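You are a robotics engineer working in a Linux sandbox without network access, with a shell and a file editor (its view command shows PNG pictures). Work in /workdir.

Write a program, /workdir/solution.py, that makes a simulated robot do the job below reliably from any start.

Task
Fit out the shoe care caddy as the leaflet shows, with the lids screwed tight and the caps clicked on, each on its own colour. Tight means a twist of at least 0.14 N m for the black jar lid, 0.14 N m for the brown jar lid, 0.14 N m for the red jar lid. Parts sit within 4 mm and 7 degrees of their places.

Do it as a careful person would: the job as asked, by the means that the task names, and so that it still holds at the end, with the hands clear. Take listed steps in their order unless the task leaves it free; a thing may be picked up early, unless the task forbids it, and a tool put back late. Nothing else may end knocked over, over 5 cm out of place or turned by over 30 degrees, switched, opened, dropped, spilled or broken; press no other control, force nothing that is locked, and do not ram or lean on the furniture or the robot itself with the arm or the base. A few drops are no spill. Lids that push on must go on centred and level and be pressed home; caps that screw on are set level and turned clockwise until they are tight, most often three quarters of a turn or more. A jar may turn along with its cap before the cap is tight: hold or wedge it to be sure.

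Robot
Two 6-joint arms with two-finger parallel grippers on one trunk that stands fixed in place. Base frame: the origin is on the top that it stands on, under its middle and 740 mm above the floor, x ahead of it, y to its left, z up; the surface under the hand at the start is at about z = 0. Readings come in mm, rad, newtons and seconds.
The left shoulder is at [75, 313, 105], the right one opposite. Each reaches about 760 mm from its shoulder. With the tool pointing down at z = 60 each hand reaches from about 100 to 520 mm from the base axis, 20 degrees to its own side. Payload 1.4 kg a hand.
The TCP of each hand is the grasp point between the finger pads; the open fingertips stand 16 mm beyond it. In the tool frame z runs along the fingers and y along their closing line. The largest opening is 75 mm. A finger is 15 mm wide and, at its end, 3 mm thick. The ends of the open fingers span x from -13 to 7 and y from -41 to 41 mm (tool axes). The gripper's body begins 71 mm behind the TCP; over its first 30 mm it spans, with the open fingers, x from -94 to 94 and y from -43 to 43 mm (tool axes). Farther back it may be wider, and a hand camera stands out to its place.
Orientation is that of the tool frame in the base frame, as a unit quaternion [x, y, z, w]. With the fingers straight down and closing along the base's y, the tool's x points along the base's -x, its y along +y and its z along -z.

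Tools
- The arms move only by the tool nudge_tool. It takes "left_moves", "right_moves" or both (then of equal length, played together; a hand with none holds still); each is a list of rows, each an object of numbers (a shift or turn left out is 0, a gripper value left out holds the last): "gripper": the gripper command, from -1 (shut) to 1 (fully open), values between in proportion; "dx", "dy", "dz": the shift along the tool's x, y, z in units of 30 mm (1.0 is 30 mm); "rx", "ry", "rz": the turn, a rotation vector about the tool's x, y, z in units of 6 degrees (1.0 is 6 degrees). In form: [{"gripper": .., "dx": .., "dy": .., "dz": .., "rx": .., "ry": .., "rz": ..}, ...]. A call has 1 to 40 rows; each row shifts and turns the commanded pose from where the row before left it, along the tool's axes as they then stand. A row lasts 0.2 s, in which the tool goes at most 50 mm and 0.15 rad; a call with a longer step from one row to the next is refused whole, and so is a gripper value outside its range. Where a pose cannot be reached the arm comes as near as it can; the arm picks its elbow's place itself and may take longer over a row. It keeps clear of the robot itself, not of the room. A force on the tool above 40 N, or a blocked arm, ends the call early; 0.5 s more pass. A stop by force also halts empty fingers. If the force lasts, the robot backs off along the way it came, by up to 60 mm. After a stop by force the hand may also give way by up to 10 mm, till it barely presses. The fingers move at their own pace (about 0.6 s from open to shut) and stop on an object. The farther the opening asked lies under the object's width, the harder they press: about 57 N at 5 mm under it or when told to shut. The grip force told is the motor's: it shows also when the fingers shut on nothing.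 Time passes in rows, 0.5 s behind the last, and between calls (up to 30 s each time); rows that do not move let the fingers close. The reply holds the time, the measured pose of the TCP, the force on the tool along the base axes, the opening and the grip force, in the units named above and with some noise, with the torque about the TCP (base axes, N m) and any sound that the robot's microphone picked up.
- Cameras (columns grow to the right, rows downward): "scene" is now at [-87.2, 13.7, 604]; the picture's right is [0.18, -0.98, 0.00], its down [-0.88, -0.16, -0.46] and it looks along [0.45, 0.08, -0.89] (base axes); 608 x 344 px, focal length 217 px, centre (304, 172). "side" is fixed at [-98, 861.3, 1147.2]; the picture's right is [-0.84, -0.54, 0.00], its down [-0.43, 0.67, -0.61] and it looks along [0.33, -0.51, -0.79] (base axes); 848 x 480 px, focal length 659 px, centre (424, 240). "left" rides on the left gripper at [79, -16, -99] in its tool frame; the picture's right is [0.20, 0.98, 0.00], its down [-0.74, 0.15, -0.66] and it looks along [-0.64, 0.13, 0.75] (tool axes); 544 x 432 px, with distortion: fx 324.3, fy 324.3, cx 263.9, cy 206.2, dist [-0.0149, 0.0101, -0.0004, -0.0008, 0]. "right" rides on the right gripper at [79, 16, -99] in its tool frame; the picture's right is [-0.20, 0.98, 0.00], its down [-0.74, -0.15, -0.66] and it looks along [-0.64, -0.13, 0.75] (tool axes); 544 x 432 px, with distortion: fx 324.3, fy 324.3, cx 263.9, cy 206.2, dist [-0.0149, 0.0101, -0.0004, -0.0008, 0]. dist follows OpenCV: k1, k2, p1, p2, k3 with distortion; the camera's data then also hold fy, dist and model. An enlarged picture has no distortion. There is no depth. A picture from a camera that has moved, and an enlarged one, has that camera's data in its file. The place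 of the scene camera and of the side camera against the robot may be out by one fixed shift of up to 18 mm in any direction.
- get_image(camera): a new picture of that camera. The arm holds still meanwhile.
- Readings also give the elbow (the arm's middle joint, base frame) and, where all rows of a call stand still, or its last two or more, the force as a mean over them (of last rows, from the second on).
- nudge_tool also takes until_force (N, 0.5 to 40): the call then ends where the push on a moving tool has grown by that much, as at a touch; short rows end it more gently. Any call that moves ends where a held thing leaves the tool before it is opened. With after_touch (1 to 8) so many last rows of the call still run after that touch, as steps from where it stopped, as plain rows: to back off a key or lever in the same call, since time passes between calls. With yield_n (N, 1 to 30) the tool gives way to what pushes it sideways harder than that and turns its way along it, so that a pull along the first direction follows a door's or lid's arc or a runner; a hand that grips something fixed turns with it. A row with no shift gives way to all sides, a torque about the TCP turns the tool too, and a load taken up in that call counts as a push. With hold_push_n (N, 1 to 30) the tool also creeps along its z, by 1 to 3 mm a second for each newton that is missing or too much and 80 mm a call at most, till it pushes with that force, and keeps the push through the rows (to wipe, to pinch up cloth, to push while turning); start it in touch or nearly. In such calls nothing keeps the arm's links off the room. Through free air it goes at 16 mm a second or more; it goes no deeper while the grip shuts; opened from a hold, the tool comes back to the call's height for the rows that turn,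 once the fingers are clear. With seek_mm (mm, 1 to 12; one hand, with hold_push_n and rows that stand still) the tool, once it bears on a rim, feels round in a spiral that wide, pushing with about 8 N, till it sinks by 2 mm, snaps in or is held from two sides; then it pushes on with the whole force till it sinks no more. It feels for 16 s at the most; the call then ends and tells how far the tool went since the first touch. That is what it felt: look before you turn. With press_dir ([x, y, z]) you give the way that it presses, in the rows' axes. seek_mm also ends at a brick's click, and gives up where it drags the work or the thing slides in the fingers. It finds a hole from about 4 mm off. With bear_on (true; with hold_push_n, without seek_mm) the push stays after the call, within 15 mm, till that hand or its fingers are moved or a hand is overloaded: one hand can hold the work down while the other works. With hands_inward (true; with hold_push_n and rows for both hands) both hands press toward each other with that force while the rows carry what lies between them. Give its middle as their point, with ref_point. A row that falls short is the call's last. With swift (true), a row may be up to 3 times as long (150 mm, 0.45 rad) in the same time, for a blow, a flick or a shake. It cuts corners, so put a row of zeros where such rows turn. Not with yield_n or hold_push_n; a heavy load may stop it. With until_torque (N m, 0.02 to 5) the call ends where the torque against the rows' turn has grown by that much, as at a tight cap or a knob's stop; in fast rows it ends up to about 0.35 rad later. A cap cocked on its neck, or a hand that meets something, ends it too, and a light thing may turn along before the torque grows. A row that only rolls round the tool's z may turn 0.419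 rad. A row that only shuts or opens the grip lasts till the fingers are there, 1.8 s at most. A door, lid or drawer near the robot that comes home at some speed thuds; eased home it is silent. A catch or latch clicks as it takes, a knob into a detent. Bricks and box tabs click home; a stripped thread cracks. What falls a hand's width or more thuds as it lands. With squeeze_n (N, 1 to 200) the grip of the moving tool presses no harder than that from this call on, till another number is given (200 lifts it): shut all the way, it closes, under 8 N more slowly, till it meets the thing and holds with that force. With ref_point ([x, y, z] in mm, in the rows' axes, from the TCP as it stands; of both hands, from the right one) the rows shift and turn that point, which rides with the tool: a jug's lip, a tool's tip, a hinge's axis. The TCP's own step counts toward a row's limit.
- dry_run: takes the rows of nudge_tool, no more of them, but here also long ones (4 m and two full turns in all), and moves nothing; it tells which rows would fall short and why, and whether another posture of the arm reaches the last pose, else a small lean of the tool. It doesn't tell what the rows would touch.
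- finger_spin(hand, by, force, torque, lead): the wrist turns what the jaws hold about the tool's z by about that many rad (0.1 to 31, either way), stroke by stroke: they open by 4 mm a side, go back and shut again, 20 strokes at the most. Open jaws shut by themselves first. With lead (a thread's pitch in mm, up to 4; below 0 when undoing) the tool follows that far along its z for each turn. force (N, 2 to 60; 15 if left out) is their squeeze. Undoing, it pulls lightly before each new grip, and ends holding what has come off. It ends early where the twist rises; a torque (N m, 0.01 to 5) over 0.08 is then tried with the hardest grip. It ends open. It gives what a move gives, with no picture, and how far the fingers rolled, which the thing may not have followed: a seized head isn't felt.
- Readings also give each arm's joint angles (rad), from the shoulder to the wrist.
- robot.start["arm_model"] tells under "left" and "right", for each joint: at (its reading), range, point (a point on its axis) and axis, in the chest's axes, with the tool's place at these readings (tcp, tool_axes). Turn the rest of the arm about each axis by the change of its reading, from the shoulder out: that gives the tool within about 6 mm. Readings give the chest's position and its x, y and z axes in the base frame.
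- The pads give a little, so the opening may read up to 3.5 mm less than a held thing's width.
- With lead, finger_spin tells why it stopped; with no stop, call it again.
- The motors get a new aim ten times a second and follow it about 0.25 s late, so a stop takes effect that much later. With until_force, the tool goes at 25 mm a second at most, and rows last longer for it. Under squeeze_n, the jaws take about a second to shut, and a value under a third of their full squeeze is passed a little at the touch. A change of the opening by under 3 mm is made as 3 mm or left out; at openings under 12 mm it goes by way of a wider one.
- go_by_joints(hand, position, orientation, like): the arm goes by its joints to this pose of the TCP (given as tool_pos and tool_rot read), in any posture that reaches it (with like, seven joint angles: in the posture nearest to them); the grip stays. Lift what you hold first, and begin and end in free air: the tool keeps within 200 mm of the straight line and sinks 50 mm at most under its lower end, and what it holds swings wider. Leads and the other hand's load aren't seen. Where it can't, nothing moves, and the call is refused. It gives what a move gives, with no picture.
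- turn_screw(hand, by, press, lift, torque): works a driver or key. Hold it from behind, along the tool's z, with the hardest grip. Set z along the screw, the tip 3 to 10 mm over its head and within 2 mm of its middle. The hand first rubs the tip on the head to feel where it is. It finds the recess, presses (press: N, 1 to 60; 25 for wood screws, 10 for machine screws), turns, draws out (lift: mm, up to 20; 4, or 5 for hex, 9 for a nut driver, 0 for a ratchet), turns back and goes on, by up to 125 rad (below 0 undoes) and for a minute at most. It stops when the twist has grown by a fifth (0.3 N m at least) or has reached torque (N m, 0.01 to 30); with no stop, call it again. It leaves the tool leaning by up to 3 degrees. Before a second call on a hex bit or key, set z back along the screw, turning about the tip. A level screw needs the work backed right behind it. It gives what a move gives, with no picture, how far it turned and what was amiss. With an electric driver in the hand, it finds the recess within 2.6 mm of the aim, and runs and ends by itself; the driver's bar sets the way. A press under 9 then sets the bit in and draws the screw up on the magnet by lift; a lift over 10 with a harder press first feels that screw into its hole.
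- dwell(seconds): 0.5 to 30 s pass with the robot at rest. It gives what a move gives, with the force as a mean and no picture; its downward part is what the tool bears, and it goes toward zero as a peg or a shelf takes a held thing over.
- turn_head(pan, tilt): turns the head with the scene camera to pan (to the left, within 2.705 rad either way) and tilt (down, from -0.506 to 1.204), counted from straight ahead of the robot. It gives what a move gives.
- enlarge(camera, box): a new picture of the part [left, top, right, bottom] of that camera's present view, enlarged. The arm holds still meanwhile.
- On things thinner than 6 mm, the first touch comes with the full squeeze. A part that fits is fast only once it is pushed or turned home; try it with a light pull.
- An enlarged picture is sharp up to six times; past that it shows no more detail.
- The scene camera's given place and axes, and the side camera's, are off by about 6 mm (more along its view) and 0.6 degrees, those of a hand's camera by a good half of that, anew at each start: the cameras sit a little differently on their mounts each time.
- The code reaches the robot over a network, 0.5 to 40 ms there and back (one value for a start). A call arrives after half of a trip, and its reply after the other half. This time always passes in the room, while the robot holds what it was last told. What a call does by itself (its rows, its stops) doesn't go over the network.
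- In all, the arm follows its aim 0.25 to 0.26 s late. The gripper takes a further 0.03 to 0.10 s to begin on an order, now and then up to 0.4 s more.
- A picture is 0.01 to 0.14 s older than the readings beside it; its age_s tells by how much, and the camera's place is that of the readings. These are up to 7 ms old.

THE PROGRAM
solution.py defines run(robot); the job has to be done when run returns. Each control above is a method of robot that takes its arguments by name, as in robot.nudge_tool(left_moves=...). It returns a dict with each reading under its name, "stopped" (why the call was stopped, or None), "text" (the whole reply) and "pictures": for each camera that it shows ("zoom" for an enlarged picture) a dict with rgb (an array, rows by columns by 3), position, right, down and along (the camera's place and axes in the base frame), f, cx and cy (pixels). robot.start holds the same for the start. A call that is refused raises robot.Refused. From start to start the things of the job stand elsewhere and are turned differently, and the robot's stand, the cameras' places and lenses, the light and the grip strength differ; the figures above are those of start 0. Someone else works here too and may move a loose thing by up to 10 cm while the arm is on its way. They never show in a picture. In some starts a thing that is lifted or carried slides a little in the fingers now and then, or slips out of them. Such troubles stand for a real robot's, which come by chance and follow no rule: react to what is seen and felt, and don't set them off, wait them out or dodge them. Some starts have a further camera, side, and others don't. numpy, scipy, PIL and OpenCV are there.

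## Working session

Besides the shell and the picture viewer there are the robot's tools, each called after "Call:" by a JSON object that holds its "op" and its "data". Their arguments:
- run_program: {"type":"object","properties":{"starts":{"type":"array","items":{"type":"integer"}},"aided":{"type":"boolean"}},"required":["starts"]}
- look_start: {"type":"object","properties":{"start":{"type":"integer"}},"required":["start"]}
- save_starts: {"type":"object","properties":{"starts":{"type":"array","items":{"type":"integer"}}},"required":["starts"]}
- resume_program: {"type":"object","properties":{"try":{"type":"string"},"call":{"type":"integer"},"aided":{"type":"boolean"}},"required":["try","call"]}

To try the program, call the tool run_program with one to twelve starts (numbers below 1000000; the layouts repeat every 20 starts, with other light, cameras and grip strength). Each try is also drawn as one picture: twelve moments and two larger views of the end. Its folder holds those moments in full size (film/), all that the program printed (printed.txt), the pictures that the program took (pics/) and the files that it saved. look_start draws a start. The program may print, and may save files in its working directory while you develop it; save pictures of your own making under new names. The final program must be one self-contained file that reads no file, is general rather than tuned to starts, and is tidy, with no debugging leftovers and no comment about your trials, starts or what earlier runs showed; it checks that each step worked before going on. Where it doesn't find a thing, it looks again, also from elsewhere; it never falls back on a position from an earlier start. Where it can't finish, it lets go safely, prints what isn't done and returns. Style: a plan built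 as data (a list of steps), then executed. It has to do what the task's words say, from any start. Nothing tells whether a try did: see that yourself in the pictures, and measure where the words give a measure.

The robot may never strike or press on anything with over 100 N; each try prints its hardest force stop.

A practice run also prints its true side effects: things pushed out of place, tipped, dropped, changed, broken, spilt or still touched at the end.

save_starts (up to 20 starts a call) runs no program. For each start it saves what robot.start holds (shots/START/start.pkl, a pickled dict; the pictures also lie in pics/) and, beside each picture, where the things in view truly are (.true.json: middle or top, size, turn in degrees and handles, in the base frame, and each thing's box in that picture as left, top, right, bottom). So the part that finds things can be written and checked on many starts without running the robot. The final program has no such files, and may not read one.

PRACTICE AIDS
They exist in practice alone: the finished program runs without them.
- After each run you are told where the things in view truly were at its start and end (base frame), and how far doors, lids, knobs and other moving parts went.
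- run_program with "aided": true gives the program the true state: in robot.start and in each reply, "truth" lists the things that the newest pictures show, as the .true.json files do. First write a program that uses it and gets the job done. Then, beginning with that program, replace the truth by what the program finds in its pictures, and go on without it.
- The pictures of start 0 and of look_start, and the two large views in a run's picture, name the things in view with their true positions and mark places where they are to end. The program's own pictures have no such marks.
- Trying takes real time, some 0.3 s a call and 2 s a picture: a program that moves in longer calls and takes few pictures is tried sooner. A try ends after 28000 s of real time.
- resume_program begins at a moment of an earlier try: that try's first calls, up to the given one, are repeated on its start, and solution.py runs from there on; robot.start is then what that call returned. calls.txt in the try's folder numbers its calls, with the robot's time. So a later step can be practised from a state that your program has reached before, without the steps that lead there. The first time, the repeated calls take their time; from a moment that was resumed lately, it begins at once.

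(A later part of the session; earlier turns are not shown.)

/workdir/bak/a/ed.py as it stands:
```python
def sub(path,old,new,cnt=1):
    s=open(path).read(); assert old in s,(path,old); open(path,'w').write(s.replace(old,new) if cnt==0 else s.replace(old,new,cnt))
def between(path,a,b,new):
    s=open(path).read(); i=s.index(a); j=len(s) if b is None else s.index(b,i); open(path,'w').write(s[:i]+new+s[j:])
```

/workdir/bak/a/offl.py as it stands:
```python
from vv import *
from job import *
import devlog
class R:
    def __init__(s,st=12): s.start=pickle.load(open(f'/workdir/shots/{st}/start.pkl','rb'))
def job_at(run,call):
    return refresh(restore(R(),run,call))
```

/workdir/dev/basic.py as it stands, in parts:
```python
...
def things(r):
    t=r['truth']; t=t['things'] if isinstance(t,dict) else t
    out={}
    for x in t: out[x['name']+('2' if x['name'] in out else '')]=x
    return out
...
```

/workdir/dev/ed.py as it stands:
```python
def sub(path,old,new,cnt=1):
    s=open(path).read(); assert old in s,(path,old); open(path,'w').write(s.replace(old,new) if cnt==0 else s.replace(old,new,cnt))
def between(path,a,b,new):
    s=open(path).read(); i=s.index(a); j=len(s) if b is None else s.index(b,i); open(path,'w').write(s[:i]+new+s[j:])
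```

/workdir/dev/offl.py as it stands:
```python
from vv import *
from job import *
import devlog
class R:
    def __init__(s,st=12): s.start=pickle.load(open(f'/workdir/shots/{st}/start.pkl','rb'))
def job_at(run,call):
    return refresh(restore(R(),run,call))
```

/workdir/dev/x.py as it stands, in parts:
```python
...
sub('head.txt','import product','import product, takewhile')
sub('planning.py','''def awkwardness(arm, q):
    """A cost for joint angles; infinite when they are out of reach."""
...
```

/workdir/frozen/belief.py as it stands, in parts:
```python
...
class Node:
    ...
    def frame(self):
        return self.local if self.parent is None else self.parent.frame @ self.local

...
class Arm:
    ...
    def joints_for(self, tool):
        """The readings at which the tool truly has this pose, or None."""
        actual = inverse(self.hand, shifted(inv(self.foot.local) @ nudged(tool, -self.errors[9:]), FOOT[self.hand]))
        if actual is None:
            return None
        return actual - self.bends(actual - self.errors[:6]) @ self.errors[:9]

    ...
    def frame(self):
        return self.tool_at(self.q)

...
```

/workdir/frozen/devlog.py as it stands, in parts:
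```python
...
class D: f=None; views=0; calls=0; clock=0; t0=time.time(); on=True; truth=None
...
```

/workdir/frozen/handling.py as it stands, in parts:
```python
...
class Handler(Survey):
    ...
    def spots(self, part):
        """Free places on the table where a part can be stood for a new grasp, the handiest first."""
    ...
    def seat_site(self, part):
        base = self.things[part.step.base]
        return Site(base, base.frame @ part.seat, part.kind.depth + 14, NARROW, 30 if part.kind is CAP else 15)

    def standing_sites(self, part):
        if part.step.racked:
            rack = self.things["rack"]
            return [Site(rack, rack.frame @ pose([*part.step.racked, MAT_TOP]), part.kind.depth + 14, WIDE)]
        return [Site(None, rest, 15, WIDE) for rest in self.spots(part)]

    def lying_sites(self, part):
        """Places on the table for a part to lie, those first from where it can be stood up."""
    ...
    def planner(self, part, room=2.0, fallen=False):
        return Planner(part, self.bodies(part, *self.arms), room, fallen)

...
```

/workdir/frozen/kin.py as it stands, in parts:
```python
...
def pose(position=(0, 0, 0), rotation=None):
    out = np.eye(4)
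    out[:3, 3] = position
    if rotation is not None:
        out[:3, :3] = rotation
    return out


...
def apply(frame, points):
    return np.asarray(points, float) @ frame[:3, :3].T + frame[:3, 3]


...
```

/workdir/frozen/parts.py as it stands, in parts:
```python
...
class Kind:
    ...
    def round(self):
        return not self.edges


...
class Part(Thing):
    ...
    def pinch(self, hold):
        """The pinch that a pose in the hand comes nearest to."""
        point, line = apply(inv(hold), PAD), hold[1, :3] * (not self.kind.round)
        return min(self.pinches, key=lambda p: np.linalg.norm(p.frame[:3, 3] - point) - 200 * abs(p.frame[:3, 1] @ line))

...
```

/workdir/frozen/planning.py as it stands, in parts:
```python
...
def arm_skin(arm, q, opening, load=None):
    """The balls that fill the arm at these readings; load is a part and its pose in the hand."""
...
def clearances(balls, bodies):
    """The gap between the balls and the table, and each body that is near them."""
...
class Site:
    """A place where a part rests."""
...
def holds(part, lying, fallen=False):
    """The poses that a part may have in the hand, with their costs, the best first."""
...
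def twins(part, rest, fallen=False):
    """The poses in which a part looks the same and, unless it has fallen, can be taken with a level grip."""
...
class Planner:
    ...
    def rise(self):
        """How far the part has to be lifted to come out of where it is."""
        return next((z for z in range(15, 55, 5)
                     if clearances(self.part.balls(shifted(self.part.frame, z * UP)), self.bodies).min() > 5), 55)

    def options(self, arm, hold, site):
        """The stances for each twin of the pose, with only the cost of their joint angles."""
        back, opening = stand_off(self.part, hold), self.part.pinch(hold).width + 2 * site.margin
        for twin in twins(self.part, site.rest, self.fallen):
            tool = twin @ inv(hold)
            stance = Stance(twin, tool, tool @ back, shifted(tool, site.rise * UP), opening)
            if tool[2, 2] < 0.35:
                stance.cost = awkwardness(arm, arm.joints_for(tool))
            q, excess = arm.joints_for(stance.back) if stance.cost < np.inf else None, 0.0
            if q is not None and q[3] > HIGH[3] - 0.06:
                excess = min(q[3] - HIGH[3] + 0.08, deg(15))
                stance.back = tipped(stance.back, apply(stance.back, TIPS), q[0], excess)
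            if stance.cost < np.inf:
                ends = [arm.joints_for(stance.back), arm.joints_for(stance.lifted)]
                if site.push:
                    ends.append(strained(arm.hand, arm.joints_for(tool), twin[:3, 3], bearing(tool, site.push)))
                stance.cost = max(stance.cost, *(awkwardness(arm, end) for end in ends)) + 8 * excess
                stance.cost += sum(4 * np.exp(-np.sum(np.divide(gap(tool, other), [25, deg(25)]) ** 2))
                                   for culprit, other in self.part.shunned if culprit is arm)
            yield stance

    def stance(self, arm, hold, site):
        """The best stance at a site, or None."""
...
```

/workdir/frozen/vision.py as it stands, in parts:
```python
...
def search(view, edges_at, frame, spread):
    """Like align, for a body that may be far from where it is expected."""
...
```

```bash
cd /workdir/dev; cat > lf <<'E'
#!/bin/bash
# lf run from to [width]: compact log between call numbers, without fits
awk -v a=$2 -v b=$3 '/^#[0-9]+/{n=substr($1,2)+0} /^view/{n=substr($3,2)+0} n>=a&&n<=b' /workdir/runs/$1/log.txt | sed -E 's/ +/ /g; s/\[ /[/g; s/ \]/]/g; s/ cpu=[0-9]+ wall=[0-9]+//; s/ nudge//; s/np.float64//g; s/ ff=[0-9.]+//; s/ t=[0-9.]+//; s/ chi [0-9.]+//' | grep -vE "${X:-^ fit|^view|^ spot|^ hunt|^ weigh}" | cut -c1-${4:-170}
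E
chmod +x lf; grep -n "checkpoint" ../runs/043_start41/log.txt | tail -12 | tr '\n' ' '; echo; ./lf 043_start41 575 640
```

```text
1076:=== checkpoint 434 done brown lid 1291:=== checkpoint 565 done red lid 1339:=== checkpoint 586 done white bottle 1347:=== checkpoint 588 trouble 1410:=== checkpoint 620 done blue bottle 1434:=== checkpoint 629 trouble 1447:=== checkpoint 636 trouble 1458:=== checkpoint 641 trouble 1469:=== checkpoint 646 trouble 1480:=== checkpoint 651 trouble 1491:=== checkpoint 656 trouble 1502:=== checkpoint 661 trouble 
#575 r n=6 tool=[322.22 -11.68 103.2] F=[-0.4 0.2 0.5] M=[-0.03 0.03 0.01] w=28.8 
rel [0.07 -0.28 28.27 -0.06 0.01 0.01] sd [0.18 0.19 0.24]
#578 r n=3 tool=[321.42 -11.51 95.98] F=[0. 0.8 -1.] M=[-0.01 -0.03 0.02] w=28.8 
#579 r n=6 tool=[321.22 -11.75 86.74] F=[0.5 -0.4 -0.1] M=[-0.01 -0.02 0.03] w=28.8 
lower 11.6 [0.24 0.69 11.75 -0.18 0.08 0.17]
#580 r n=5 tool=[321.51 -11.67 79.68] F=[1.6 1.3 -0.4] M=[-0.02 0.02 -0.04] w=28.8 
lower 4.3 [0.33 0.41 4.68 -0.16 0.08 0.01]
#581 r n=5 tool=[321.31 -11.85 74.22] F=[-1. -0.9 4.] M=[-0.07 0.01 -0.02] w=28.8 
lower -3.0 [0.25 0.51 -0.77 -0.25 -0. 0.]
#582 r n=2 tool=[321.58 -11.72 75.23] F=[-0.5 -1.3 -1.3] M=[0. -0.01 0.03] w=28.8 
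lower 0 [0.29 0.33 0.23 -0.17 0.07 0.02]
#583 r n=1 g=37.0 tool=[322.47 -11.03 74.73] F=[0.4 0.5 -0.9] M=[0.02 0. 0.] w=36.8 
#584 r n=10 tool=[321.7 -29.68 128.61] F=[0.6 -0.1 0.1] M=[0. -0.01 -0.01] w=36.8 
seated white bottle [0.29 -0.3 0.05 0.3 0.04 -0.] [(0.9, 122), (0.94, 88)] [317.0, -5.0, 55.0] y-25 t0
=== checkpoint 586 done white bottle
leg blue bottle right to caddy costs [(3.0)] hold [-4.62 0. 66.83] [0.34 0. -0.94]
#587 r n=24 g=42.0 tool=[421.92 -394.09 130.11] F=[-2. 0.3 -1.1] M=[-0.04 0.02 0.02] w=41.6 
TROUBLE blue bottle the blue bottle is not where it was
=== checkpoint 588 trouble
#589 r n=1 tool=[421.76 -393.41 129.52] F=[-1.9 0.5 -0.3] M=[0.01 0.01 0.01] w=41.6 
#590 r n=17 tool=[25.73 -687.93 233.61] F=[-0.7 -1.5 1.1] M=[0.02 -0.03 0.04] w=41.6 
leg blue bottle right to caddy costs [(3.3)] hold [-4.62 0. 66.83] [0.34 0. -0.94]
#598 r n=22 g=42.0 tool=[414.97 -432.1 130.49] F=[-0.6 1.2 -0.5] M=[0.02 -0.02 -0.04] w=41.6 
#600 r n=1 tool=[417.35 -432.37 131.06] F=[0.9 -0.9 1.] M=[0.02 -0.02 0.] w=41.6 
#601 r n=10 tool=[433.69 -419.06 75.95] F=[0.1 -0.2 0.6] M=[0.02 0. 0.04] w=41.6 
#603 r n=1 tool=[432.68 -419.06 74.15] F=[-0.3 -1.7 -0.2] M=[0.01 -0.03 -0.01] w=41.6 
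#604 r n=1 {'squeeze_n': 200} g=0.0 tool=[432.45 -419.63 74.28] F=[0.1 -0.1 1.2] M=[0.08 -0.01 0.02] w=28.5 
#605 r n=4 tool=[431.88 -419.28 86.95] F=[0.5 0. -1.] M=[-0.04 0.01 -0.04] w=28.5 
#607 r n=25 tool=[137.55 19.29 142.34] F=[0. 0.7 0.] M=[0. 0. -0.03] w=28.5 
#609 r n=6 tool=[139.81 19.61 101.55] F=[0.1 0.5 0.2] M=[-0.05 -0.02 -0.01] w=28.5 
rel [1.21 -0.66 28.1 -0.23 -0.22 -0.36] sd [0.37 0.32 0.37]
#612 r n=3 tool=[139.09 18.93 94.98] F=[-0.7 -0.4 -0.7] M=[0.01 -0.03 -0.01] w=28.5 
#613 r n=6 tool=[138.53 18.86 85.48] F=[0.2 -0.1 -0.7] M=[0.01 -0.02 -0.02] w=28.5 
lower 11.6 [-0.34 0.41 11.38 0.06 0.14 0.25]
#614 r n=5 tool=[139.12 19.02 78.97] F=[0.7 -0.4 0.5] M=[-0.02 0. 0.] w=28.5 
lower 4.3 [-0.12 -0.05 4.89 0.17 0.1 0.15]
#615 r n=5 tool=[139.39 19.03 73.87] F=[0. -1.3 7.7] M=[-0.16 -0.04 0.] w=28.5 
lower -3.0 [0.01 -0.39 -0.21 0.12 -0. 0.13]
#616 r n=2 tool=[138.88 19.35 74.34] F=[-0.8 -2.3 0.2] M=[-0.02 0. -0.03] w=28.5 
lower 0 [0.41 0.23 0.27 0.21 -0.08 0.24]
#617 r n=1 g=37.0 tool=[138.8 19.44 73.64] F=[-0.1 -0.3 -0.5] M=[0.01 -0.03 -0.01] w=36.5 
#618 r n=10 tool=[154.8 3.15 126.59] F=[0.2 0.8 -0.5] M=[0. -0.03 0.01] w=36.5 
seated blue bottle [0.5 -0.07 0.04 -0.05 0.56 0.] [(0.81, 123), (0.66, 29)] [130.0, 26.0, 55.0] y-110 t0
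=== checkpoint 620 done blue bottle
rescue white cap 0.0 [('right', (4.6), array([0., 0., 14.]), array([0.94, 0. , 0.34])), ('right', (4.7), array([0., 0., 14.]), array([0.87, 0. , 0.5])), ('right', (4.8), 
#621 r n=17 g=41.8 tool=[461.27 -186.36 61.33] F=[0. 0.7 0.6] M=[0.02 -0.03 0.02] w=41.6 
 cap end white cap facing -0.76 low 0.26 middle 0.65
#623 r n=1 tool=[460.78 -186.23 60.92] F=[-0.9 0.1 -0.7] M=[0.03 -0.02 -0.01] w=41.6 
#624 r n=8 tool=[468.12 -172.86 22.5] F=[-0.1 0.3 0.8] M=[0.01 -0.01 0.01] w=41.6 
 cap end white cap facing -0.84 low 0.24 middle 0.71
#626 r n=1 tool=[468.25 -174.52 21.79] F=[-2. -0.9 0.] M=[0.01 0. 0.01] w=41.6 
#627 r n=1 {'squeeze_n': 200} g=0.0 tool=[468.53 -174.93 21.81] F=[1.1 -0.4 0.2] M=[-0.01 -0.01 0.03] w=28.2 
#628 r n=4 tool=[469.02 -175.08 35.18] F=[-0.4 0. 0.6] M=[0. 0.01 0.01] w=28.2 
 cap end white cap facing -0.84 low 0.24 middle 0.63
TROUBLE white cap there is no place to put the white cap
=== checkpoint 629 trouble
#630 r n=1 tool=[469.39 -175.59 35.39] F=[-1.1 0.3 0.1] M=[-0.02 -0.03 0.02] w=28.2 
#631 r n=25 tool=[23.08 -692.78 230.13] F=[-0.1 2. -2.3] M=[-0.07 -0.03 0.03] w=28.2 
TROUBLE white cap there is no place to put the white cap
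=== checkpoint 636 trouble
```

```bash
cd /workdir/dev; cat > u3.py <<'E'
from offl import *
import sys,time
j=job_at(sys.argv[1],int(sys.argv[2])); p=j.things[sys.argv[3]]
D.on=False
for n,t in j.things.items():
    if t.parent is None or not t.placed: print(n,t.known,t.frame[:3,3],t.frame[2,:3], np.degrees(np.arctan2(t.frame[1,0],t.frame[0,0])).round())
print(p.frame,p.parent)
print('spots',[s[:3,3] for s in j.spots(p)])
goal=j.seat_site(p); st=j.standing_sites(p)
pl=j.planner(p,2.0); start=Site(p.parent,p.frame,pl.rise(),WIDE)
for arm in j.arms:
  for c,h in holds(p,True):
    s=pl.stance(arm,h,start) if not isinstance(p.parent,Arm) else None
    if s:
        r=[pl.stance(arm,h,x) for x in [goal]+st]
        print(arm.hand,round(c,1),inv(h)[:3,2],round(s.cost,1),[x and round(x.cost,1) for x in r])
E
OMP_NUM_THREADS=1 python u3.py 043_start41 620 "white cap" | sed 's/np.float64//g' | cut -c1-170 | head -60
```

```text
rack True [447.11 330.79   0.19] [ 0. -0.  1.] -90.0
caddy True [256.13  52.73  -0.15] [-0.  0.  1.] 171.0
mat True [ 342.92 -300.88   -0.42] [ 0. -0.  1.] -3.0
low tub True [ 366.71 -533.11   -0.05] [-0.  0.  1.] -0.0
high tub True [359.11 605.98  -0.08] [-0.  0.  1.] 0.0
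leaflet True [510.54  42.48  -0.01] [-0. -0.  1.] -3.0
white cap True [ 464.26 -182.74   15.01] [-0.  1. -0.] 146.0
blue cap True [ 501.12 -278.79    0.37] [0. 0. 1.] 0.0
[[  -0.83    0.      0.56  464.26]
 [   0.56    0.      0.83 -182.74]
 [  -0.      1.     -0.     15.01]
 [   0.      0.      0.      1.  ]] None
spots [array([ 200., -100.,    0.]), array([ 275., -125.,    0.]), array([ 200., -175.,    0.]), array([ 350., -125.,    0.]), array([ 275., -200.,    8.]), array([450., 
right 1.5 [ 1.  0. -0.] 4.6 [None, None, None, None, None, None, None, None]
right 1.5 [0.98 0.   0.17] 4.4 [None, None, None, None, None, None, None, None]
right 1.5 [0.94 0.   0.34] 3.1 [None, None, None, None, None, None, None, None]
right 1.5 [0.87 0.   0.5 ] 3.2 [None, None, None, None, None, None, None, None]
right 1.5 [0.77 0.   0.64] 3.6 [None, None, None, None, None, None, None, None]
right 1.8 [ 1.  0. -0.] 5.0 [None, None, None, None, None, None, None, None]
right 1.8 [0.98 0.   0.17] 5.3 [None, None, None, None, None, None, None, None]
right 1.8 [0.94 0.   0.34] 3.2 [None, None, None, None, None, None, None, None]
right 1.8 [0.87 0.   0.5 ] 3.5 [None, None, None, None, None, None, None, None]
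right 1.8 [0.77 0.   0.64] 4.0 [None, None, None, None, None, None, None, None]
```

```bash
cd /workdir/dev; cat > u4.py <<'E'
from offl import *
import sys,time
j=job_at(sys.argv[1],int(sys.argv[2])); p=j.things[sys.argv[3]]
D.on=False
arm=p.parent; print(inv(p.local),apply(inv(p.local),PAD), p.pinch(p.local))
print('spots',[s[:3,3] for s in j.spots(p)])
t=time.time(); S=list(j.lying_sites(p)); print(len(S),time.time()-t)
pl=j.planner(p,-1.5)
for s in S[:12]:
    o=[x for x in pl.options(arm,p.local,s) if x.cost<np.inf]
    print(s.rest[:3,3],s.rest[:3,2],[(round(x.cost,1),clearances(arm_skin(arm,arm.joints_for(x.tool),x.opening),[*pl.bodies,(p.shape,x.rest)]).round(1)) for x in o])
E
OMP_NUM_THREADS=1 python u4.py 043_start41 629 "white cap" | sed 's/np.float64//g; s/array//g' | cut -c1-220 | head -60
```

```text
[[ 0.    1.   -0.   -0.02]
 [-0.34 -0.   -0.94  6.76]
 [-0.94  0.    0.34 10.28]
 [ 0.    0.    0.    1.  ]] [-0.04 -0.08 14.89] Pinch(frame=([[ 1.,  0.,  0.,  0.],
       [ 0.,  1.,  0.,  0.],
       [ 0.,  0.,  1., 14.],
       [ 0.,  0.,  0.,  1.]]), width=29.8, usual=True, shallow=False)
spots [([ 200., -100.,    0.]), ([ 275., -125.,    0.]), ([ 200., -175.,    0.]), ([ 350., -125.,    0.]), ([ 275., -200.,    8.]), ([450.,   0.,   0.]), ([ 175., -250.,    0.])]
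24 13.853100538253784
[ 212.3 -100.    14.9] [-1.  0.  0.] [((1.8), ([-79.2, -46.3,   6.5]))]
[ 287.3 -125.    14.9] [-1.  0.  0.] []
[ 208.7 -183.7   14.9] [-0.71  0.71  0.  ] []
[200.  -87.7  14.9] [ 0. -1.  0.] []
[191.3 -91.3  14.9] [ 0.71 -0.71  0.  ] []
[ 187.7 -100.    14.9] [ 1. -0.  0.] []
[ 191.3 -108.7   14.9] [0.71 0.71 0.  ] [((1.4), ([-21.9, -29.5,   6.5]))]
[ 200.  -112.3   14.9] [0. 1. 0.] []
[ 208.7 -108.7   14.9] [-0.71  0.71  0.  ] []
[208.7 -91.3  14.9] [-0.71 -0.71  0.  ] []
[ 275.  -112.7   14.9] [ 0. -1.  0.] []
[ 266.3 -116.3   14.9] [ 0.71 -0.71  0.  ] []
```

```bash
cd /workdir/dev; grep -n "checkpoint" ../runs/043_start44/log.txt | tail -9 | sed 's/.*checkpoint//' | tr '\n' ' '; echo; ./lf 043_start44 592 730 200 | grep -v "^#.* n=1 tool\|cap end"| head -70
```

```text
 624 done red lid  645 done white bottle  649 trouble  667 trouble  697 trouble  707 trouble  713 trouble  719 trouble  725 trouble 
#592 r n=1 g=59.0 tool=[186.27 181.54 60.84] F=[-0.9 -1.1 0.1] M=[-0.02 0. 0.01] w=59.0 
#593 r n=10 tool=[189.81 182.95 61.84] F=[-0.9 -2.2 0.2] M=[0.02 -0.06 -0.03] w=59.0 
stroke 400 twist 0.09 F (0.0, 0.0, 0.0) [0. 0. 34.71] [190.0, 187.0, 31.0] y3 t0 [190.0, 187.0, 50.0] y43 t0
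#595 r n=1 {'squeeze_n': 200} g=0.0 tool=[190.87 182.91 62.22] F=[-0.1 -0.4 1.4] M=[-0.05 -0.04 0.] w=50.8 
#596 r n=3 tool=[186.24 181.46 54.24] F=[1.8 -2.5 25.7] M=[0.1 -0.11 -0.06] w=50.8 
#598 r n=14 tool=[181.79 179.73 50.71] F=[-0.2 -4. 25.] M=[0.04 -0.12 0.15] w=50.8 
#599 r n=4 tool=[183.97 183.1 61.37] F=[-0.1 1.1 3.4] M=[0.04 0.08 0.02] w=50.8 
#600 r n=1 g=59.0 tool=[184.46 182.9 61.08] F=[0.9 1. 1.] M=[-0.06 0. 0.02] w=59.0 
#601 r n=10 tool=[189.97 183.82 61.33] F=[0.2 1.5 0.7] M=[0. 0.03 -0.02] w=59.0 
stroke 450 twist 0.17 F (0.0, 0.0, 0.0) [0. 0. 34.3] [189.0, 188.0, 31.0] y1 t0 [189.0, 188.0, 50.0] y-6 t0
#603 r n=1 {'squeeze_n': 200} g=0.0 tool=[189.32 183.08 60.85] F=[0.2 1.7 1.3] M=[0. 0.04 -0.02] w=50.8 
#604 r n=3 tool=[185.55 181.13 53.38] F=[1.7 -3.5 24.4] M=[0.18 -0.1 -0.03] w=50.8 
#607 r n=2 tool=[183.05 179.41 47.5] F=[3.3 -5.5 30.5] M=[0.34 -0.08 0.01] w=50.8 
#608 r n=14 tool=[179.76 177.76 43.92] F=[0.9 -2.9 26.4] M=[0.27 -0.15 0.16] w=50.4 
#609 r n=6 tool=[185.33 182.57 59.4] F=[-0.3 -1.1 0.1] M=[-0.04 0.03 0.] w=50.4 
#610 r n=1 g=59.0 tool=[185.8 182.61 60.99] F=[0.4 -1.2 -0.1] M=[0. 0.02 0.01] w=58.3 
#611 r n=10 tool=[189.54 183.51 60.57] F=[-0.4 -2.1 -0.7] M=[0. -0.03 0.01] w=58.3 
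stroke 500 twist 0.19 F (0.0, 0.0, 0.0) [0. 0. 34.3] [190.0, 187.0, 31.0] y-31 t0 [190.0, 187.0, 50.0] y-50 t0
#613 r n=1 {'squeeze_n': 200} g=0.0 tool=[188.69 183.58 60.98] F=[1.6 0.4 2.4] M=[-0.05 0.04 -0.02] w=50.8 
#614 r n=3 tool=[185.03 181.72 53.28] F=[2. -2.4 26.1] M=[0.07 -0.14 -0.01] w=50.8 
#617 r n=14 tool=[180.94 180.86 48.27] F=[-1. -6. 26.7] M=[0.13 -0.24 0.17] w=50.8 
#618 r n=4 tool=[186.01 183.22 61.61] F=[0.3 1.5 -1.3] M=[0.01 0.01 0.01] w=50.8 
#619 r n=1 g=59.0 tool=[186.41 181.99 60.57] F=[-0.2 -1.3 -0.1] M=[-0.02 -0.01 -0.02] w=58.7 
#620 r n=10 tool=[190.06 184.19 60.73] F=[0.6 1.1 -0.1] M=[0. 0.02 -0.05] w=58.7 
stroke 550 twist 0.20 F (0.0, 0.0, 0.0) [0. 0. 34.3] [190.0, 186.0, 31.0] y-81 t0 [190.0, 186.0, 50.0] y-100 t0
#622 r n=8 tool=[200.23 171.52 97.64] F=[0. -0.7 0.] M=[0.02 0.04 0.01] w=58.7 
seated red lid [0.32 0.12 -0.74 -0.28 0.16 -0.] [(0.0, 0), (0.94, 58)] [190.0, 186.0, 31.0] y-81 t0 [190.0, 186.0, 50.0] y-100 t0
=== checkpoint 624 done red lid
leg white bottle right to caddy costs [(3.6)] hold [-5.73 0. 65.93] [0.5 0. -0.87]
#625 r n=26 g=42.0 tool=[392.49 -232.37 122.42] F=[2.5 0.1 1.] M=[0.01 0.04 0.04] w=41.8 
#627 r n=10 tool=[422.28 -227.57 74.12] F=[0. 0.8 0.3] M=[0.01 0.02 -0.02] w=41.8 
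#629 r n=1 {'squeeze_n': 200} g=0.0 tool=[422.97 -227.32 74.75] F=[-1.3 0.1 0.1] M=[0.01 0. 0.01] w=28.4 
#630 r n=4 tool=[423.14 -227.34 89.33] F=[-1. 0.4 -1.9] M=[0. -0.04 -0.05] w=28.4 
#632 r n=16 tool=[351.19 73.52 142.48] F=[-1.7 -1.1 -0.5] M=[0.02 -0.01 -0.03] w=28.4 
#634 r n=6 tool=[347.82 74. 101.06] F=[1. 1.1 0.8] M=[-0.02 -0.02 0.04] w=28.4 
rel [-1.46 0.31 26.82 0.16 0.26 0.01] sd [0.19 0.17 0.21]
#637 r n=3 tool=[349.68 74.62 95.47] F=[0.1 -0.2 -0.3] M=[0.02 0.01 0.] w=28.4 
#638 r n=6 tool=[349.31 74.97 86.2] F=[0.3 1.3 -0.7] M=[-0.04 0. 0.02] w=28.4 
lower 11.6 [-0.02 0.22 12.54 0.08 0.14 0.08]
#639 r n=5 tool=[349.8 74.57 79.03] F=[-0.8 -0.8 -0.9] M=[-0.05 0. -0.04] w=28.4 
lower 4.3 [-0.27 -0.5 5.36 -0.05 0.09 -0.03]
#640 r n=5 tool=[350.11 74.67 72.77] F=[0.5 -1.2 3.6] M=[-0.14 0.05 -0.01] w=28.4 
lower -3.0 [-0.16 -0.61 -0.89 0.09 0.13 0.09]
#641 r n=2 tool=[349.4 75.19 73.45] F=[-0.3 -2. 0.7] M=[-0.04 0.03 -0.02] w=28.4 
lower 0 [0.32 0.09 -0.21 0.02 0.05 0.07]
#642 r n=1 g=37.0 tool=[349.98 75.94 74.58] F=[-1.6 -1. 0.4] M=[-0.01 -0.02 -0.01] w=36.7 
#643 r n=10 tool=[349.9 47.35 122.87] F=[-1.2 1.5 -0.7] M=[0.04 0. -0.05] w=36.7 
seated white bottle [0.51 0.13 0.3 0.12 0.21 -0.] [(0.92, 127), (0.95, 113)] [353.0, 82.0, 55.0] y-10 t0
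=== checkpoint 645 done white bottle
rescue blue bottle 0.0 [('right', (5.6), array([0., 0., 60.]), array([0.94, 0. , 0.34])), ('right', (5.9), array([0., 0., 60.]), array([0.98, 0. , 0.17])), ('right', (6.0), array([0., 0., 45.]), array
#646 r n=17 g=42.0 tool=[483.29 -302.99 66.39] F=[1.2 -0.3 0.2] M=[0.05 -0.01 -0.01] w=41.8 
#648 r n=8 tool=[490.47 -306.28 22.38] F=[-0.7 0.4 0.5] M=[-0.02 -0.02 0.] w=41.8 
TROUBLE blue bottle the blue bottle is not between the fingers
=== checkpoint 649 trouble
#651 r n=26 tool=[22.54 -691.74 224.08] F=[-0.7 1.2 -1.5] M=[0. -0.02 -0.02] w=41.8 
rescue blue bottle 0.0 [('right', (6.3), array([0., 0., 60.]), array([0.94, 0. , 0.34])), ('right', (6.4), array([0., 0., 60.]), array([0.98, 0. , 0.17])), ('right', (8.1), array([0., 0., 45.]), array
#659 r n=22 g=42.0 tool=[481.63 -305.74 73.58] F=[0.8 0.7 0.7] M=[0.01 0.05 0.] w=41.8 
#662 r n=10 tool=[509.4 -309.64 21.55] F=[-1.4 -0.3 -0.1] M=[-0.05 0. 0.02] w=41.8 
#665 r n=1 {'squeeze_n': 200} g=0.0 tool=[511.72 -309.16 20.67] F=[0.3 -0.1 0.1] M=[-0.01 0.01 0.04] w=28.8 
#666 r n=4 tool=[510.79 -308.52 32.97] F=[0.2 0.5 -0.7] M=[0.03 0.02 0.02] w=28.8 
TROUBLE blue bottle there is no place to put the blue bottle
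=== checkpoint 667 trouble
#669 r n=27 tool=[511.5 -318.99 91.93] F=[-2. 0.5 -1.2] M=[-0.01 -0.07 -0.01] w=0.0 stopped in row 5 (right hand): the held thing left the tool; the commanded pose is now the measured one stopped in r
#670 r n=7 tool=[495.79 -318.06 121.31] F=[0.4 0.4 -0.8] M=[-0.01 -0.05 -0.02] w=0.0 
#671 r n=12 tool=[494.69 -319.02 176.69] F=[-0.5 0.7 0.2] M=[-0.02 0. 0.01] w=0.0 
#672 r n=20 tool=[25.94 -693.36 229.19] F=[0.5 3.4 -2.1] M=[0. 0.03 -0.02] w=0.0 
missing blue bottle [514.0, -306.0, 15.0] y89 t90
#681 r n=23 tool=[413.51 -379.65 145.04] F=[0.7 -1.5 0.] M=[-0.02 0.05 0.06] w=0.0 
#683 r n=16 tool=[434.98 -232.6 157.6] F=[-1.5 -0.9 -1.5] M=[0.01 -0.01 0.] w=0.0 
 located blue bottle flat False 0.45
```

```bash
cd /workdir/dev; python - <<'E'
from ed import *
sub('planning.py','''        for twin in twins(self.part, site.rest, self.fallen):
            tool = twin @ inv(hold)
''','''        roll = pose(rotation=rot("z", np.arctan2(hold[1, 0], hold[1, 1]) * self.part.kind.round))
        for twin in np.array(twins(self.part, site.rest, self.fallen)) @ roll:
            tool = twin @ inv(hold)
''')
E
OMP_NUM_THREADS=1 python u4.py 043_start41 629 "white cap" | sed 's/np.float64//g; s/array//g' | cut -c1-200 | tail -13;  grep -n "checkpoint" ../runs/043_start53/log.txt | tail -9 | sed 's/.*checkpoint//' | tr '\n' ' '
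```

```text
24 8.093717575073242
[ 212.3 -100.    14.9] [-1.  0.  0.] []
[ 287.3 -125.    14.9] [-1.  0.  0.] []
[ 208.7 -183.7   14.9] [-0.71  0.71  0.  ] [((0.5), ([ 4.9, 10.4, 92.4,  6.6])), ((1.2), ([ 0.1, 11.7, 64.9,  6.6])), ((0.5), ([ 0.1, 10.1,  6.6]))]
[200.  -87.7  14.9] [ 0. -1.  0.] []
[191.3 -91.3  14.9] [ 0.71 -0.71  0.  ] [((1.7), ([ 4.9, 12.6, 22.7,  4. , 41.4,  6.5])), ((1.0), ([ 0.1,  7. , -9. , 50.4,  6.5]))]
[ 187.7 -100.    14.9] [ 1. -0.  0.] [((0.2), ([ 4.9, 20.5, 51.5,  6.5])), ((0.2), ([ 0.1, 10.4, 16.5, 39.9,  6.5])), ((0.1), ([ 0.1, 50.7,  6.5]))]
[ 191.3 -108.7   14.9] [0.71 0.71 0.  ] [((0.1), ([ 4.9, 18.1, 22.3, 52.4,  6.5])), ((0.1), ([ 0.1, 10.5, 16.2, 50.7,  6.5])), ((0.3), ([ 0.1, 24.2, 50.7,  6.5]))]
[ 200.  -112.3   14.9] [0. 1. 0.] [((0.2), ([  4.9,  23.4, 164.1,   6.6])), ((0.8), ([  0.1, 125.3,   6.6])), ((0.1), ([ 0.1, 17.8,  6.6]))]
[ 208.7 -108.7   14.9] [-0.71  0.71  0.  ] [((0.3), ([  4.9,  16.9,  21.4, 100.2,   6.6])), ((0.3), ([ 0.1, 78.9,  6.6])), ((0.3), ([ 0.1,  8.7, 14.4,  6.6]))]
[208.7 -91.3  14.9] [-0.71 -0.71  0.  ] []
[ 275.  -112.7   14.9] [ 0. -1.  0.] []
[ 266.3 -116.3   14.9] [ 0.71 -0.71  0.  ] [((0.4), ([ 4.9, 12.6, 22.2, 12.6,  6.5])), ((0.5), ([ 0.1, 10.9, 24. , 22.3, 10.9,  6.5])), ((0.4), ([ 0.1, 10.9, 18.3, 10.9,  6.5]))]
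 613 done white cap  639 done blue cap  669 trouble  689 trouble  717 trouble  743 trouble  776 trouble  817 trouble  841 trouble 
```

```bash
cd /workdir/dev; X="^view|^ spot|^ hunt" ./lf 043_start53 640 690 170 | grep -v "fit.*\(rack\|brown d\|red d\|horn\)"
```

```text
#640 r n=32 tool=[47.74 -694.3 231.62] F=[-0.2 0.9 0.] M=[0. 0.03 -0.03] w=36.7 
#641 l n=17 g=37.0 tool=[261.55 356.05 151.38] F=[1.6 0.6 0.3] M=[0.01 -0.03 -0.02] w=36.5 
 fit v190 black dauber: share 0.72 n 114 blur 1.6 d [-1.26 -0.47 0.24] [-0.48 0.11 -0.04]
#643 l n=8 tool=[274.37 367.4 111.59] F=[0.5 0.1 0.7] M=[-0.01 0. 0.04] w=36.5 
 fit v191 black dauber: share 0.64 n 116 blur 0.7 d [-0.55 -0.2 -0.05] [-0.09 0.15 -0.02]
 fit v191 black dauber: share 0.64 n 115 blur 4.9 d [-0.95 -0.56 -0.15] [-0.69 0.32 -0.01]
#645 l n=1 {'squeeze_n': 200} g=0.0 tool=[274.64 366.3 111.59] F=[-0.2 0.8 0.2] M=[-0.04 0. -0.01] w=24.2 
#646 l n=8 tool=[275.31 366.33 145.87] F=[-1.5 -0.2 -0.7] M=[0.01 0.01 0.] w=24.2 
 fit v192 black dauber: share 0.52 n 139 blur 2.0 d [-0.41 2.07 0.2] [0.91 0.13 0.02]
 fit v192 black dauber: share 0.76 n 137 blur 6.1 d [-19.74 16.92 1.32] [9.52 11.21 0.02]
#648 l n=21 tool=[212.5 109.26 195.39] F=[-0.1 0.3 0.8] M=[0.02 0.03 0.01] w=24.2 
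 fit v193 caddy: share 0.79 n 960 blur 1.2 d [-0.34 -1.53 -0.14] [-0.15 0.13 0.13]
 fit v193 black dauber: share 0.48 n 138 blur 1.2 d [0.69 -2.39 1.36] [-1.58 -0.6 -0.04]
 fit v193 black dauber: share 0.66 n 140 blur 5.5 d [18.29 -15.97 5.25] [-9.14 -10.66 -0.55]
#650 l n=7 tool=[218.46 104.12 154.18] F=[-0.1 -0.9 -0.3] M=[0.04 0. 0.] w=24.2 
 fit v194 caddy: share 0.81 n 1073 blur 0.7 d [-0.14 0.59 0.23] [0.09 -0.04 0.09]
 fit v194 black dauber: share 0.48 n 137 blur 1.2 d [1.2 -0.6 0.23] [-0.3 -0.63 -0.01]
 fit v194 black dauber: share 0.64 n 135 blur 5.5 d [16.69 -14.66 4.32] [-8.71 -10.06 -0.49]
 fit v195 caddy: share 0.75 n 894 blur 0.4 d [-0.06 -0.1 -0.04] [-0.03 -0.14 0.01]
 fit v195 black dauber: share 0.43 n 107 blur 1.7 d [2.33 -3.57 1.92] [-1.71 -1.54 -0.12]
 fit v195 black dauber: share 0.58 n 109 blur 7.3 d [13.32 -12.11 3.29] [-7.04 -7.87 -0.36]
rel [-0.6 -0.24 39.53 -0.17 0.04 -0.25] sd [1.73 1.83 1.15]
#653 l n=3 tool=[218.4 102.53 149.95] F=[3.3 -1.1 11.6] M=[0.07 0.11 0.02] w=24.2 
#654 l n=6 tool=[230.83 98.33 142.28] F=[5.9 0.1 18.] M=[0.18 0.18 -0.04] w=24.0 
lower 23.6 [-12.64 16.7 28.21 2.98 2.16 0.04]
#655 l n=6 tool=[242.98 92.98 133.04] F=[7.5 0.6 14.6] M=[0.12 0.14 -0.07] w=24.0 
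lower 14.7 [-25.01 31.54 19.74 5.21 4.6 0.12]
#656 l n=2 {'hold_push_n': 8, 'seek_mm': 6, 'press_dir': [0.22084791485228328, 0.037496096030832926, 0.9745872158446564]} tool=[239.63 95.52 134.25] F=[6. -1.8 7.3] M=[0.
#657 l n=14 tool=[195.75 116.83 152.43] F=[0. -0.6 -0.5] M=[0.01 -0.02 0.] w=24.0 
 fit v196 caddy: share 0.49 n 983 blur 1.0 d [1.64 -1.3 0.22] [-0.01 0. 0.35]
 fit v196 caddy: share 0.80 n 1059 blur 9.4 d [-4.66 -1.36 0.2] [0.05 0.07 0.35]
 fit v196 black dauber: share 0.47 n 137 blur 1.5 d [1.34 -1.27 0.25] [-1.04 -1.12 -0.05]
 fit v196 black dauber: share 0.67 n 148 blur 5.6 d [21.7 -22.96 8.67] [-13.66 -13.21 -0.72]
 fit v197 caddy: share 0.75 n 790 blur 1.1 d [1.54 1.12 -0.11] [-0.08 -0.13 0.06]
 fit v197 black dauber: share 0.39 n 94 blur 2.1 d [-6.4 8.69 1.01] [4.84 3.58 0.19]
 fit v197 black dauber: share 0.38 n 94 blur 7.3 d [-10.88 10.65 -1.54] [6.22 6.55 0.32]
rel [14.84 -31.23 38.08 -5.58 -3.81 -0.82] sd [2.19 2.39 1.3]
#660 l n=8 tool=[202.72 109.01 147.26] F=[-0.1 0.8 -1.1] M=[0. 0.01 -0.02] w=24.0 
#661 l n=7 tool=[208.37 106.26 137.48] F=[1.3 -1.3 -0.1] M=[0.03 0.03 -0.01] w=24.0 
lower 23.6 [5.13 -8.37 22.86 -1.55 -0.91 -0.3]
#662 l n=6 tool=[206.96 106.98 129.28] F=[0.1 -0.1 -0.3] M=[-0.01 -0.01 0.02] w=24.0 
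lower 14.7 [6. -9.71 14.66 -1.55 -0.91 -0.3]
#663 l n=6 tool=[207.28 106.8 120.09] F=[-0.9 0.3 -0.4] M=[0. -0.02 0.] w=24.0 
lower 5.9 [5.97 -9.21 5.47 -1.45 -0.99 -0.33]
#664 l n=6 tool=[207. 106.82 111.19] F=[0.8 0.1 0.5] M=[-0.01 0. -0.02] w=24.0 
lower -3.0 [6.22 -9.38 -3.43 -1.46 -0.99 -0.33]
#665 l n=2 tool=[206.85 106.71 113.99] F=[-0.1 0.5 -0.8] M=[0. 0.01 0.05] w=24.0 
lower 0 [6.37 -9.06 -0.63 -1.3 -0.98 -0.34]
#666 l n=1 g=32.0 tool=[207.05 107.2 113.99] F=[0.4 -0.5 1.1] M=[-0.01 -0.04 0.01] w=31.9 
#667 l n=8 tool=[199.79 112.72 156.75] F=[-0.6 0.6 -0.8] M=[-0.01 -0.01 -0.01] w=31.9 
 fit v198 caddy: share 0.77 n 1204 blur 2.9 d [-0.22 -0.53 0.24] [-0.06 0.03 -0.]
 fit v198 black dauber: share 0.22 n 95 blur 1.6 d [0.27 -0.28 -0.2] [0.47 0.52 0.02]
 fit v198 black dauber: share 0.26 n 99 blur 8.2 d [0.23 -1.55 -0.12] [3.36 4.26 0.01]
 fit v199 caddy: share 0.76 n 852 blur 0.9 d [0.44 0.46 -0.12] [-0.09 -0.13 -0.04]
 fit v199 black dauber: share 0.29 n 95 blur 1.3 d [-0.04 0.93 0.14] [-1.85 -0.05 0.01]
 fit v199 black dauber: share 0.31 n 96 blur 7.3 d [-0.04 0.46 -0.01] [-2.32 -0.25 0.]
seated black dauber [0. 0. 0. 0. 0. 0.] [(0.22, 95), (0.29, 95)] [206.0, 5.0, 31.0] y51 t0 [206.0, 5.0, 50.0] y-112 t0
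TROUBLE black dauber the black dauber is not as it was put
=== checkpoint 669 trouble
#670 l n=1 tool=[197.89 114.87 156.6] F=[-0.6 0.5 -0.7] M=[-0.03 -0.08 -0.02] w=31.9 
#671 l n=28 tool=[38.49 700.4 241.23] F=[-0.3 -2.4 -1.8] M=[0.07 0.02 -0.02] w=31.9 
 fit v201 caddy: share 0.76 n 1680 blur 0.2 d [0.14 -0.02 0.] [-0.04 -0.04 -0.01]
 fit v203 mat: share 0.97 n 292 blur 0.1 d [0. 0.02 0.03] [0. 0.01 -0.01]
 fit v204 black dauber: share 0.22 n 108 blur 2.7 d [-0.25 -1.51 -0.09] [2.04 -0.26 -0.01]
 fit v204 black dauber: share 0.39 n 114 blur 8.1 d [-14.43 -2.82 -0.05] [0.43 -1.07 -0.]
missing black dauber [206.0, 5.0, 31.0] y51 t0 [206.0, 5.0, 50.0] y-112 t0
 fit v205 caddy: share 0.79 n 1572 blur 0.1 d [0.17 0.07 -0.03] [-0.05 -0.09 -0.01]
 weigh black dauber 0.09 [59.64 254.85 9.68] [-0.89 -0.43 0.14] [(0.19, 137)]
 weigh black dauber 0.09 [66.1 254.98 15.15] [-0.92 -0.3 0.26] [(0.19, 119)]
 weigh black dauber 0.1 [69.57 258.46 21.01] [-0.96 -0.16 0.23] [(0.2, 134)]
 weigh black dauber 0.09 [64.82 253.45 20.19] [-0.92 -0.28 0.27] [(0.19, 114)]
 weigh black dauber 0.08 [70.56 254.4 17.99] [-0.92 -0.31 0.23] [(0.18, 120)]
 fit v207 mat: share 0.93 n 292 blur 0.1 d [0. -0. 0.02] [-0. 0.02 -0.]
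 fit v208 mat: share 0.96 n 292 blur 0.1 d [0.05 0.01 0.04] [-0.01 -0. 0.01]
 fit v209 caddy: share 0.79 n 1694 blur 0.1 d [0.14 0.03 -0.05] [-0.04 -0.03 -0.01]
 fit v210 caddy: share 0.79 n 1556 blur 0.1 d [0.12 0.01 0.02] [-0.05 -0.08 -0.02]
 fit v213 mat: share 0.94 n 102 blur 0.1 d [0.04 -0.01 -0.01] [0. 0.01 0.]
 weigh black dauber 0.11 [60.12 -247.82 8.88] [-0.96 0.27 0.06] [(0.24, 165)]
 weigh black dauber 0.09 [63.79 -251.76 15.21] [-0.93 0.32 0.2] [(0.2, 135)]
 weigh black dauber 0.12 [60.05 -247.87 8.84] [0.04 1. 0.02] [(0.25, 163)]
 weigh black dauber 0.09 [63.85 -250. 10.48] [-0.04 0.99 0.11] [(0.2, 156)]
#686 l n=28 tool=[202.8 181.31 160.24] F=[0.6 0.5 -0.8] M=[0. -0.04 0.01] w=31.9 
 fit v214 black dauber: share 0.17 n 143 blur 5.2 d [-5.08 -8.27 0.89] [-0.05 0.06 0.12]
 fit v214 black dauber: share 0.23 n 152 blur 5.6 d [-19.64 -5.38 -6.13] [3.43 0.04 0.09]
 fit v214 black dauber: share 0.29 n 153 blur 5.4 d [-3.92 10.83 -0.53] [-6.55 -0.06 -0.28]
 fit v214 black dauber: share 0.22 n 130 blur 6.2 d [-7.03 -1.83 -0.84] [-0.01 -3.56 0.2]
 fit v214 black dauber: share 0.20 n 149 blur 5.5 d [-9.24 3.74 -2.04] [0.02 -2.76 -0.03]
 fit v214 black dauber: share 0.14 n 124 blur 8.4 d [-0.48 1.6 -0.01] [0. 0. 0.01]
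 fit v214 black dauber: share 0.22 n 132 blur 8.7 d [-1.17 -5.88 -0.31] [0.97 0.04 0.]
 fit v214 black dauber: share 0.13 n 138 blur 9.3 d [-8.26 -8.88 3.16] [1.71 -0.01 0.23]
 fit v214 black dauber: share 0.14 n 102 blur 10.2 d [-4.28 -6.26 -2.03] [0.02 -0.33 0.1]
 fit v214 black dauber: share 0.19 n 125 blur 9.0 d [5.8 1.62 -0.96] [0. 2.92 -0.01]
 fit v214 black dauber: share 0.13 n 127 blur 7.2 d [-14.85 -8.48 0.41] [-0.02 0.03 0.28]
 fit v214 black dauber: share 0.25 n 129 blur 7.5 d [3.08 6.95 0.39] [-4.06 -0. 0.06]
 fit v214 black dauber: share 0.15 n 136 blur 7.8 d [-7.95 13.61 1.56] [-4.69 -0.01 -0.05]
 fit v214 black dauber: share 0.25 n 103 blur 8.8 d [-6.89 18.24 6.3] [0.02 0.87 0.02]
 fit v214 black dauber: share 0.26 n 103 blur 9.7 d [-0.53 0.49 0.19] [0. 0.74 -0.02]
 fit v214 black dauber: share 0.12 n 140 blur 7.7 d [-6.3 5.14 -2.06] [0.01 -0.36 0.08]
 fit v214 black dauber: share 0.46 n 119 blur 10.6 d [-1.21 -0.04 -1.58] [-0.51 2.4 -0.]
 fit v214 black dauber: share 0.46 n 119 blur 10.4 d [-0.02 0.04 -0.22] [-0.09 0.27 0.]
 fit v214 black dauber: share 0.45 n 119 blur 9.5 d [9.67 0.64 1.44] [0.61 -11.51 0.04]
 fit v214 black dauber: share 0.47 n 117 blur 10.3 d [0.65 0.07 0.19] [0.04 -0.68 0.]
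 fit v214 black dauber: share 0.56 n 111 blur 8.6 d [-6.75 0.65 6.83] [-0.53 9.43 -0.01]
 fit v214 black dauber: share 0.56 n 123 blur 8.3 d [0.85 0.87 -7.76] [2.73 -3.37 0.03]
 fit v214 black dauber: share 0.19 n 161 blur 5.9 d [4.69 -6.12 0.49] [0.04 0.04 0.11]
 fit v214 black dauber: share 0.15 n 163 blur 4.1 d [-4.49 -1.7 -0.03] [-0. 0. -0.01]
 fit v214 black dauber: share 0.36 n 113 blur 6.8 d [10.45 1.03 3.11] [-4.47 2.63 0.23]
 fit v214 black dauber: share 0.37 n 75 blur 5.8 d [1.85 8.18 -0.29] [-0.05 0.01 0.03]
 fit v214 black dauber: share 0.56 n 118 blur 8.7 d [0.04 -0.13 6.85] [-2.52 3.64 -0.01]
found black dauber True [167.53 92.18 18.79] [-0.02 0.98 0.18]
rescue black dauber 0.0 [('left', (5.1), array([0., 0., 35.]), array([0.94, 0. , 0.34])), ('left', (5.5), array([0., 0., 35.]), array([0.87, 0. , 0.5])), ('right', (5.6),
#688 l n=12 g=27.3 tool=[128.89 119.95 57.61] F=[0.2 -1.6 0.7] M=[0.03 -0.03 0.] w=26.9 
 fit v215 caddy: share 0.79 n 330 blur 1.4 d [0.74 -0.08 0.49] [-0.17 0.09 0.04]
 fit v215 black dauber: share 0.14 n 80 blur 2.6 d [1.27 0.16 -1.41] [-0.52 0.16 0.01]
 fit v215 black dauber: share 0.50 n 82 blur 12.3 d [-1.61 1.42 -11.51] [-1.38 15.07 -0.]
TROUBLE black dauber the black dauber is not where it was
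=== checkpoint 689 trouble
#690 l n=1 tool=[128.27 120.57 56.53] F=[-0.7 -0.5 1.3] M=[-0.01 -0.01 -0.01] w=26.9 
```

```bash
cd /workdir/dev; cat > u5.py <<'E'
import re,glob,sys,numpy as np
R=re.compile(r'fit v(\d+) ([a-z ]+): share ([\d.]+) n (\d+) blur ([\d.]+) d \[(.*?)\] \[(.*?)\]')
for f in sorted(glob.glob('/workdir/runs/03[6-9]*/log.txt')+glob.glob('/workdir/runs/04[3-9]*/log.txt')):
    prev=None; held=False; out=[]
    for l in open(f):
        m=re.search(r' w=([\d.]+) ff=([\d.]+)',l)
        if m: held=float(m[2])>5 and float(m[1])>2
        m=R.search(l)
        if not m: continue
        cur=(m[1],m[2],float(m[3]),int(m[4]),np.linalg.norm(np.array(m[7].split(),float)[:2]))
        if held and prev and prev[:2]==cur[:2] and cur[4]>5 and cur[2]>0.5 and cur[2]>prev[2]+0.08 and cur[1] not in('caddy','rack','mat'):
            out.append(f"v{cur[0]} {cur[1]} {prev[2]}/{prev[3]}>{cur[2]}/{cur[3]} {cur[4]:.0f}d")
        prev=cur
    if out: print(f.split('/')[3],'; '.join(out)[:420])
E
python u5.py; grep -n "merit" vision.py
```

```text
038_start1 v164 white cap 0.38/26>0.96/24 7d; v165 white cap 0.46/48>0.78/45 8d
038_start15 v79 black lid 0.42/85>0.73/90 5d; v80 black lid 0.45/93>0.54/61 6d; v181 black dauber 0.5/136>0.67/137 19d; v182 black dauber 0.54/140>0.76/135 13d; v208 black dauber 0.44/143>0.68/137 8d
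038_start16 v56 black jar 0.29/38>0.62/45 11d; v57 black jar 0.34/148>0.83/184 11d
038_start18 v78 black lid 0.36/54>0.55/61 6d
038_start19 v124 black lid 0.59/85>0.77/96 8d; v233 blue cap 0.54/105>0.63/98 7d
038_start4 v28 first divider 0.66/105>0.82/108 6d
038_start9 v49 handle panel 0.58/101>0.91/99 6d; v51 handle panel 0.49/96>0.93/100 9d
039_start1 v78 black lid 0.59/89>0.75/90 6d
039_start15 v81 black lid 0.53/84>0.65/91 10d; v180 black dauber 0.5/134>0.61/137 20d; v196 red dauber 0.51/139>0.74/130 18d
039_start16 v192 blue cap 0.51/95>0.73/99 15d; v193 blue cap 0.34/96>0.66/101 18d; v194 blue cap 0.34/96>0.66/99 17d; v195 blue cap 0.33/59>0.7/54 13d
039_start17 v202 black dauber 0.49/139>0.69/130 13d
039_start7 v147 red lid 0.54/41>0.98/41 7d; v201 black dauber 0.58/134>0.68/132 9d; v225 shoe horn 0.64/38>0.76/42 5d; v226 shoe horn 0.47/45>1.0/38 5d
043_start42 v196 black dauber 0.58/139>0.67/138 9d
043_start45 v35 second divider 0.62/102>0.81/108 8d
043_start51 v173 blue cap 0.54/102>0.67/98 7d; v196 red dauber 0.56/138>0.69/129 15d
043_start53 v192 black dauber 0.52/139>0.76/137 15d; v193 black dauber 0.48/138>0.66/140 14d; v194 black dauber 0.48/137>0.64/135 13d; v195 black dauber 0.43/107>0.58/109 11d; v196 black dauber 0.47/137>0.67/148 19d
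188:    merit: float = 0.0  # the share, less a toll for lying far from the prior
277:        best = max(best, fit, key=lambda entry: entry.merit)
278:        if best.merit > 0.8:
```

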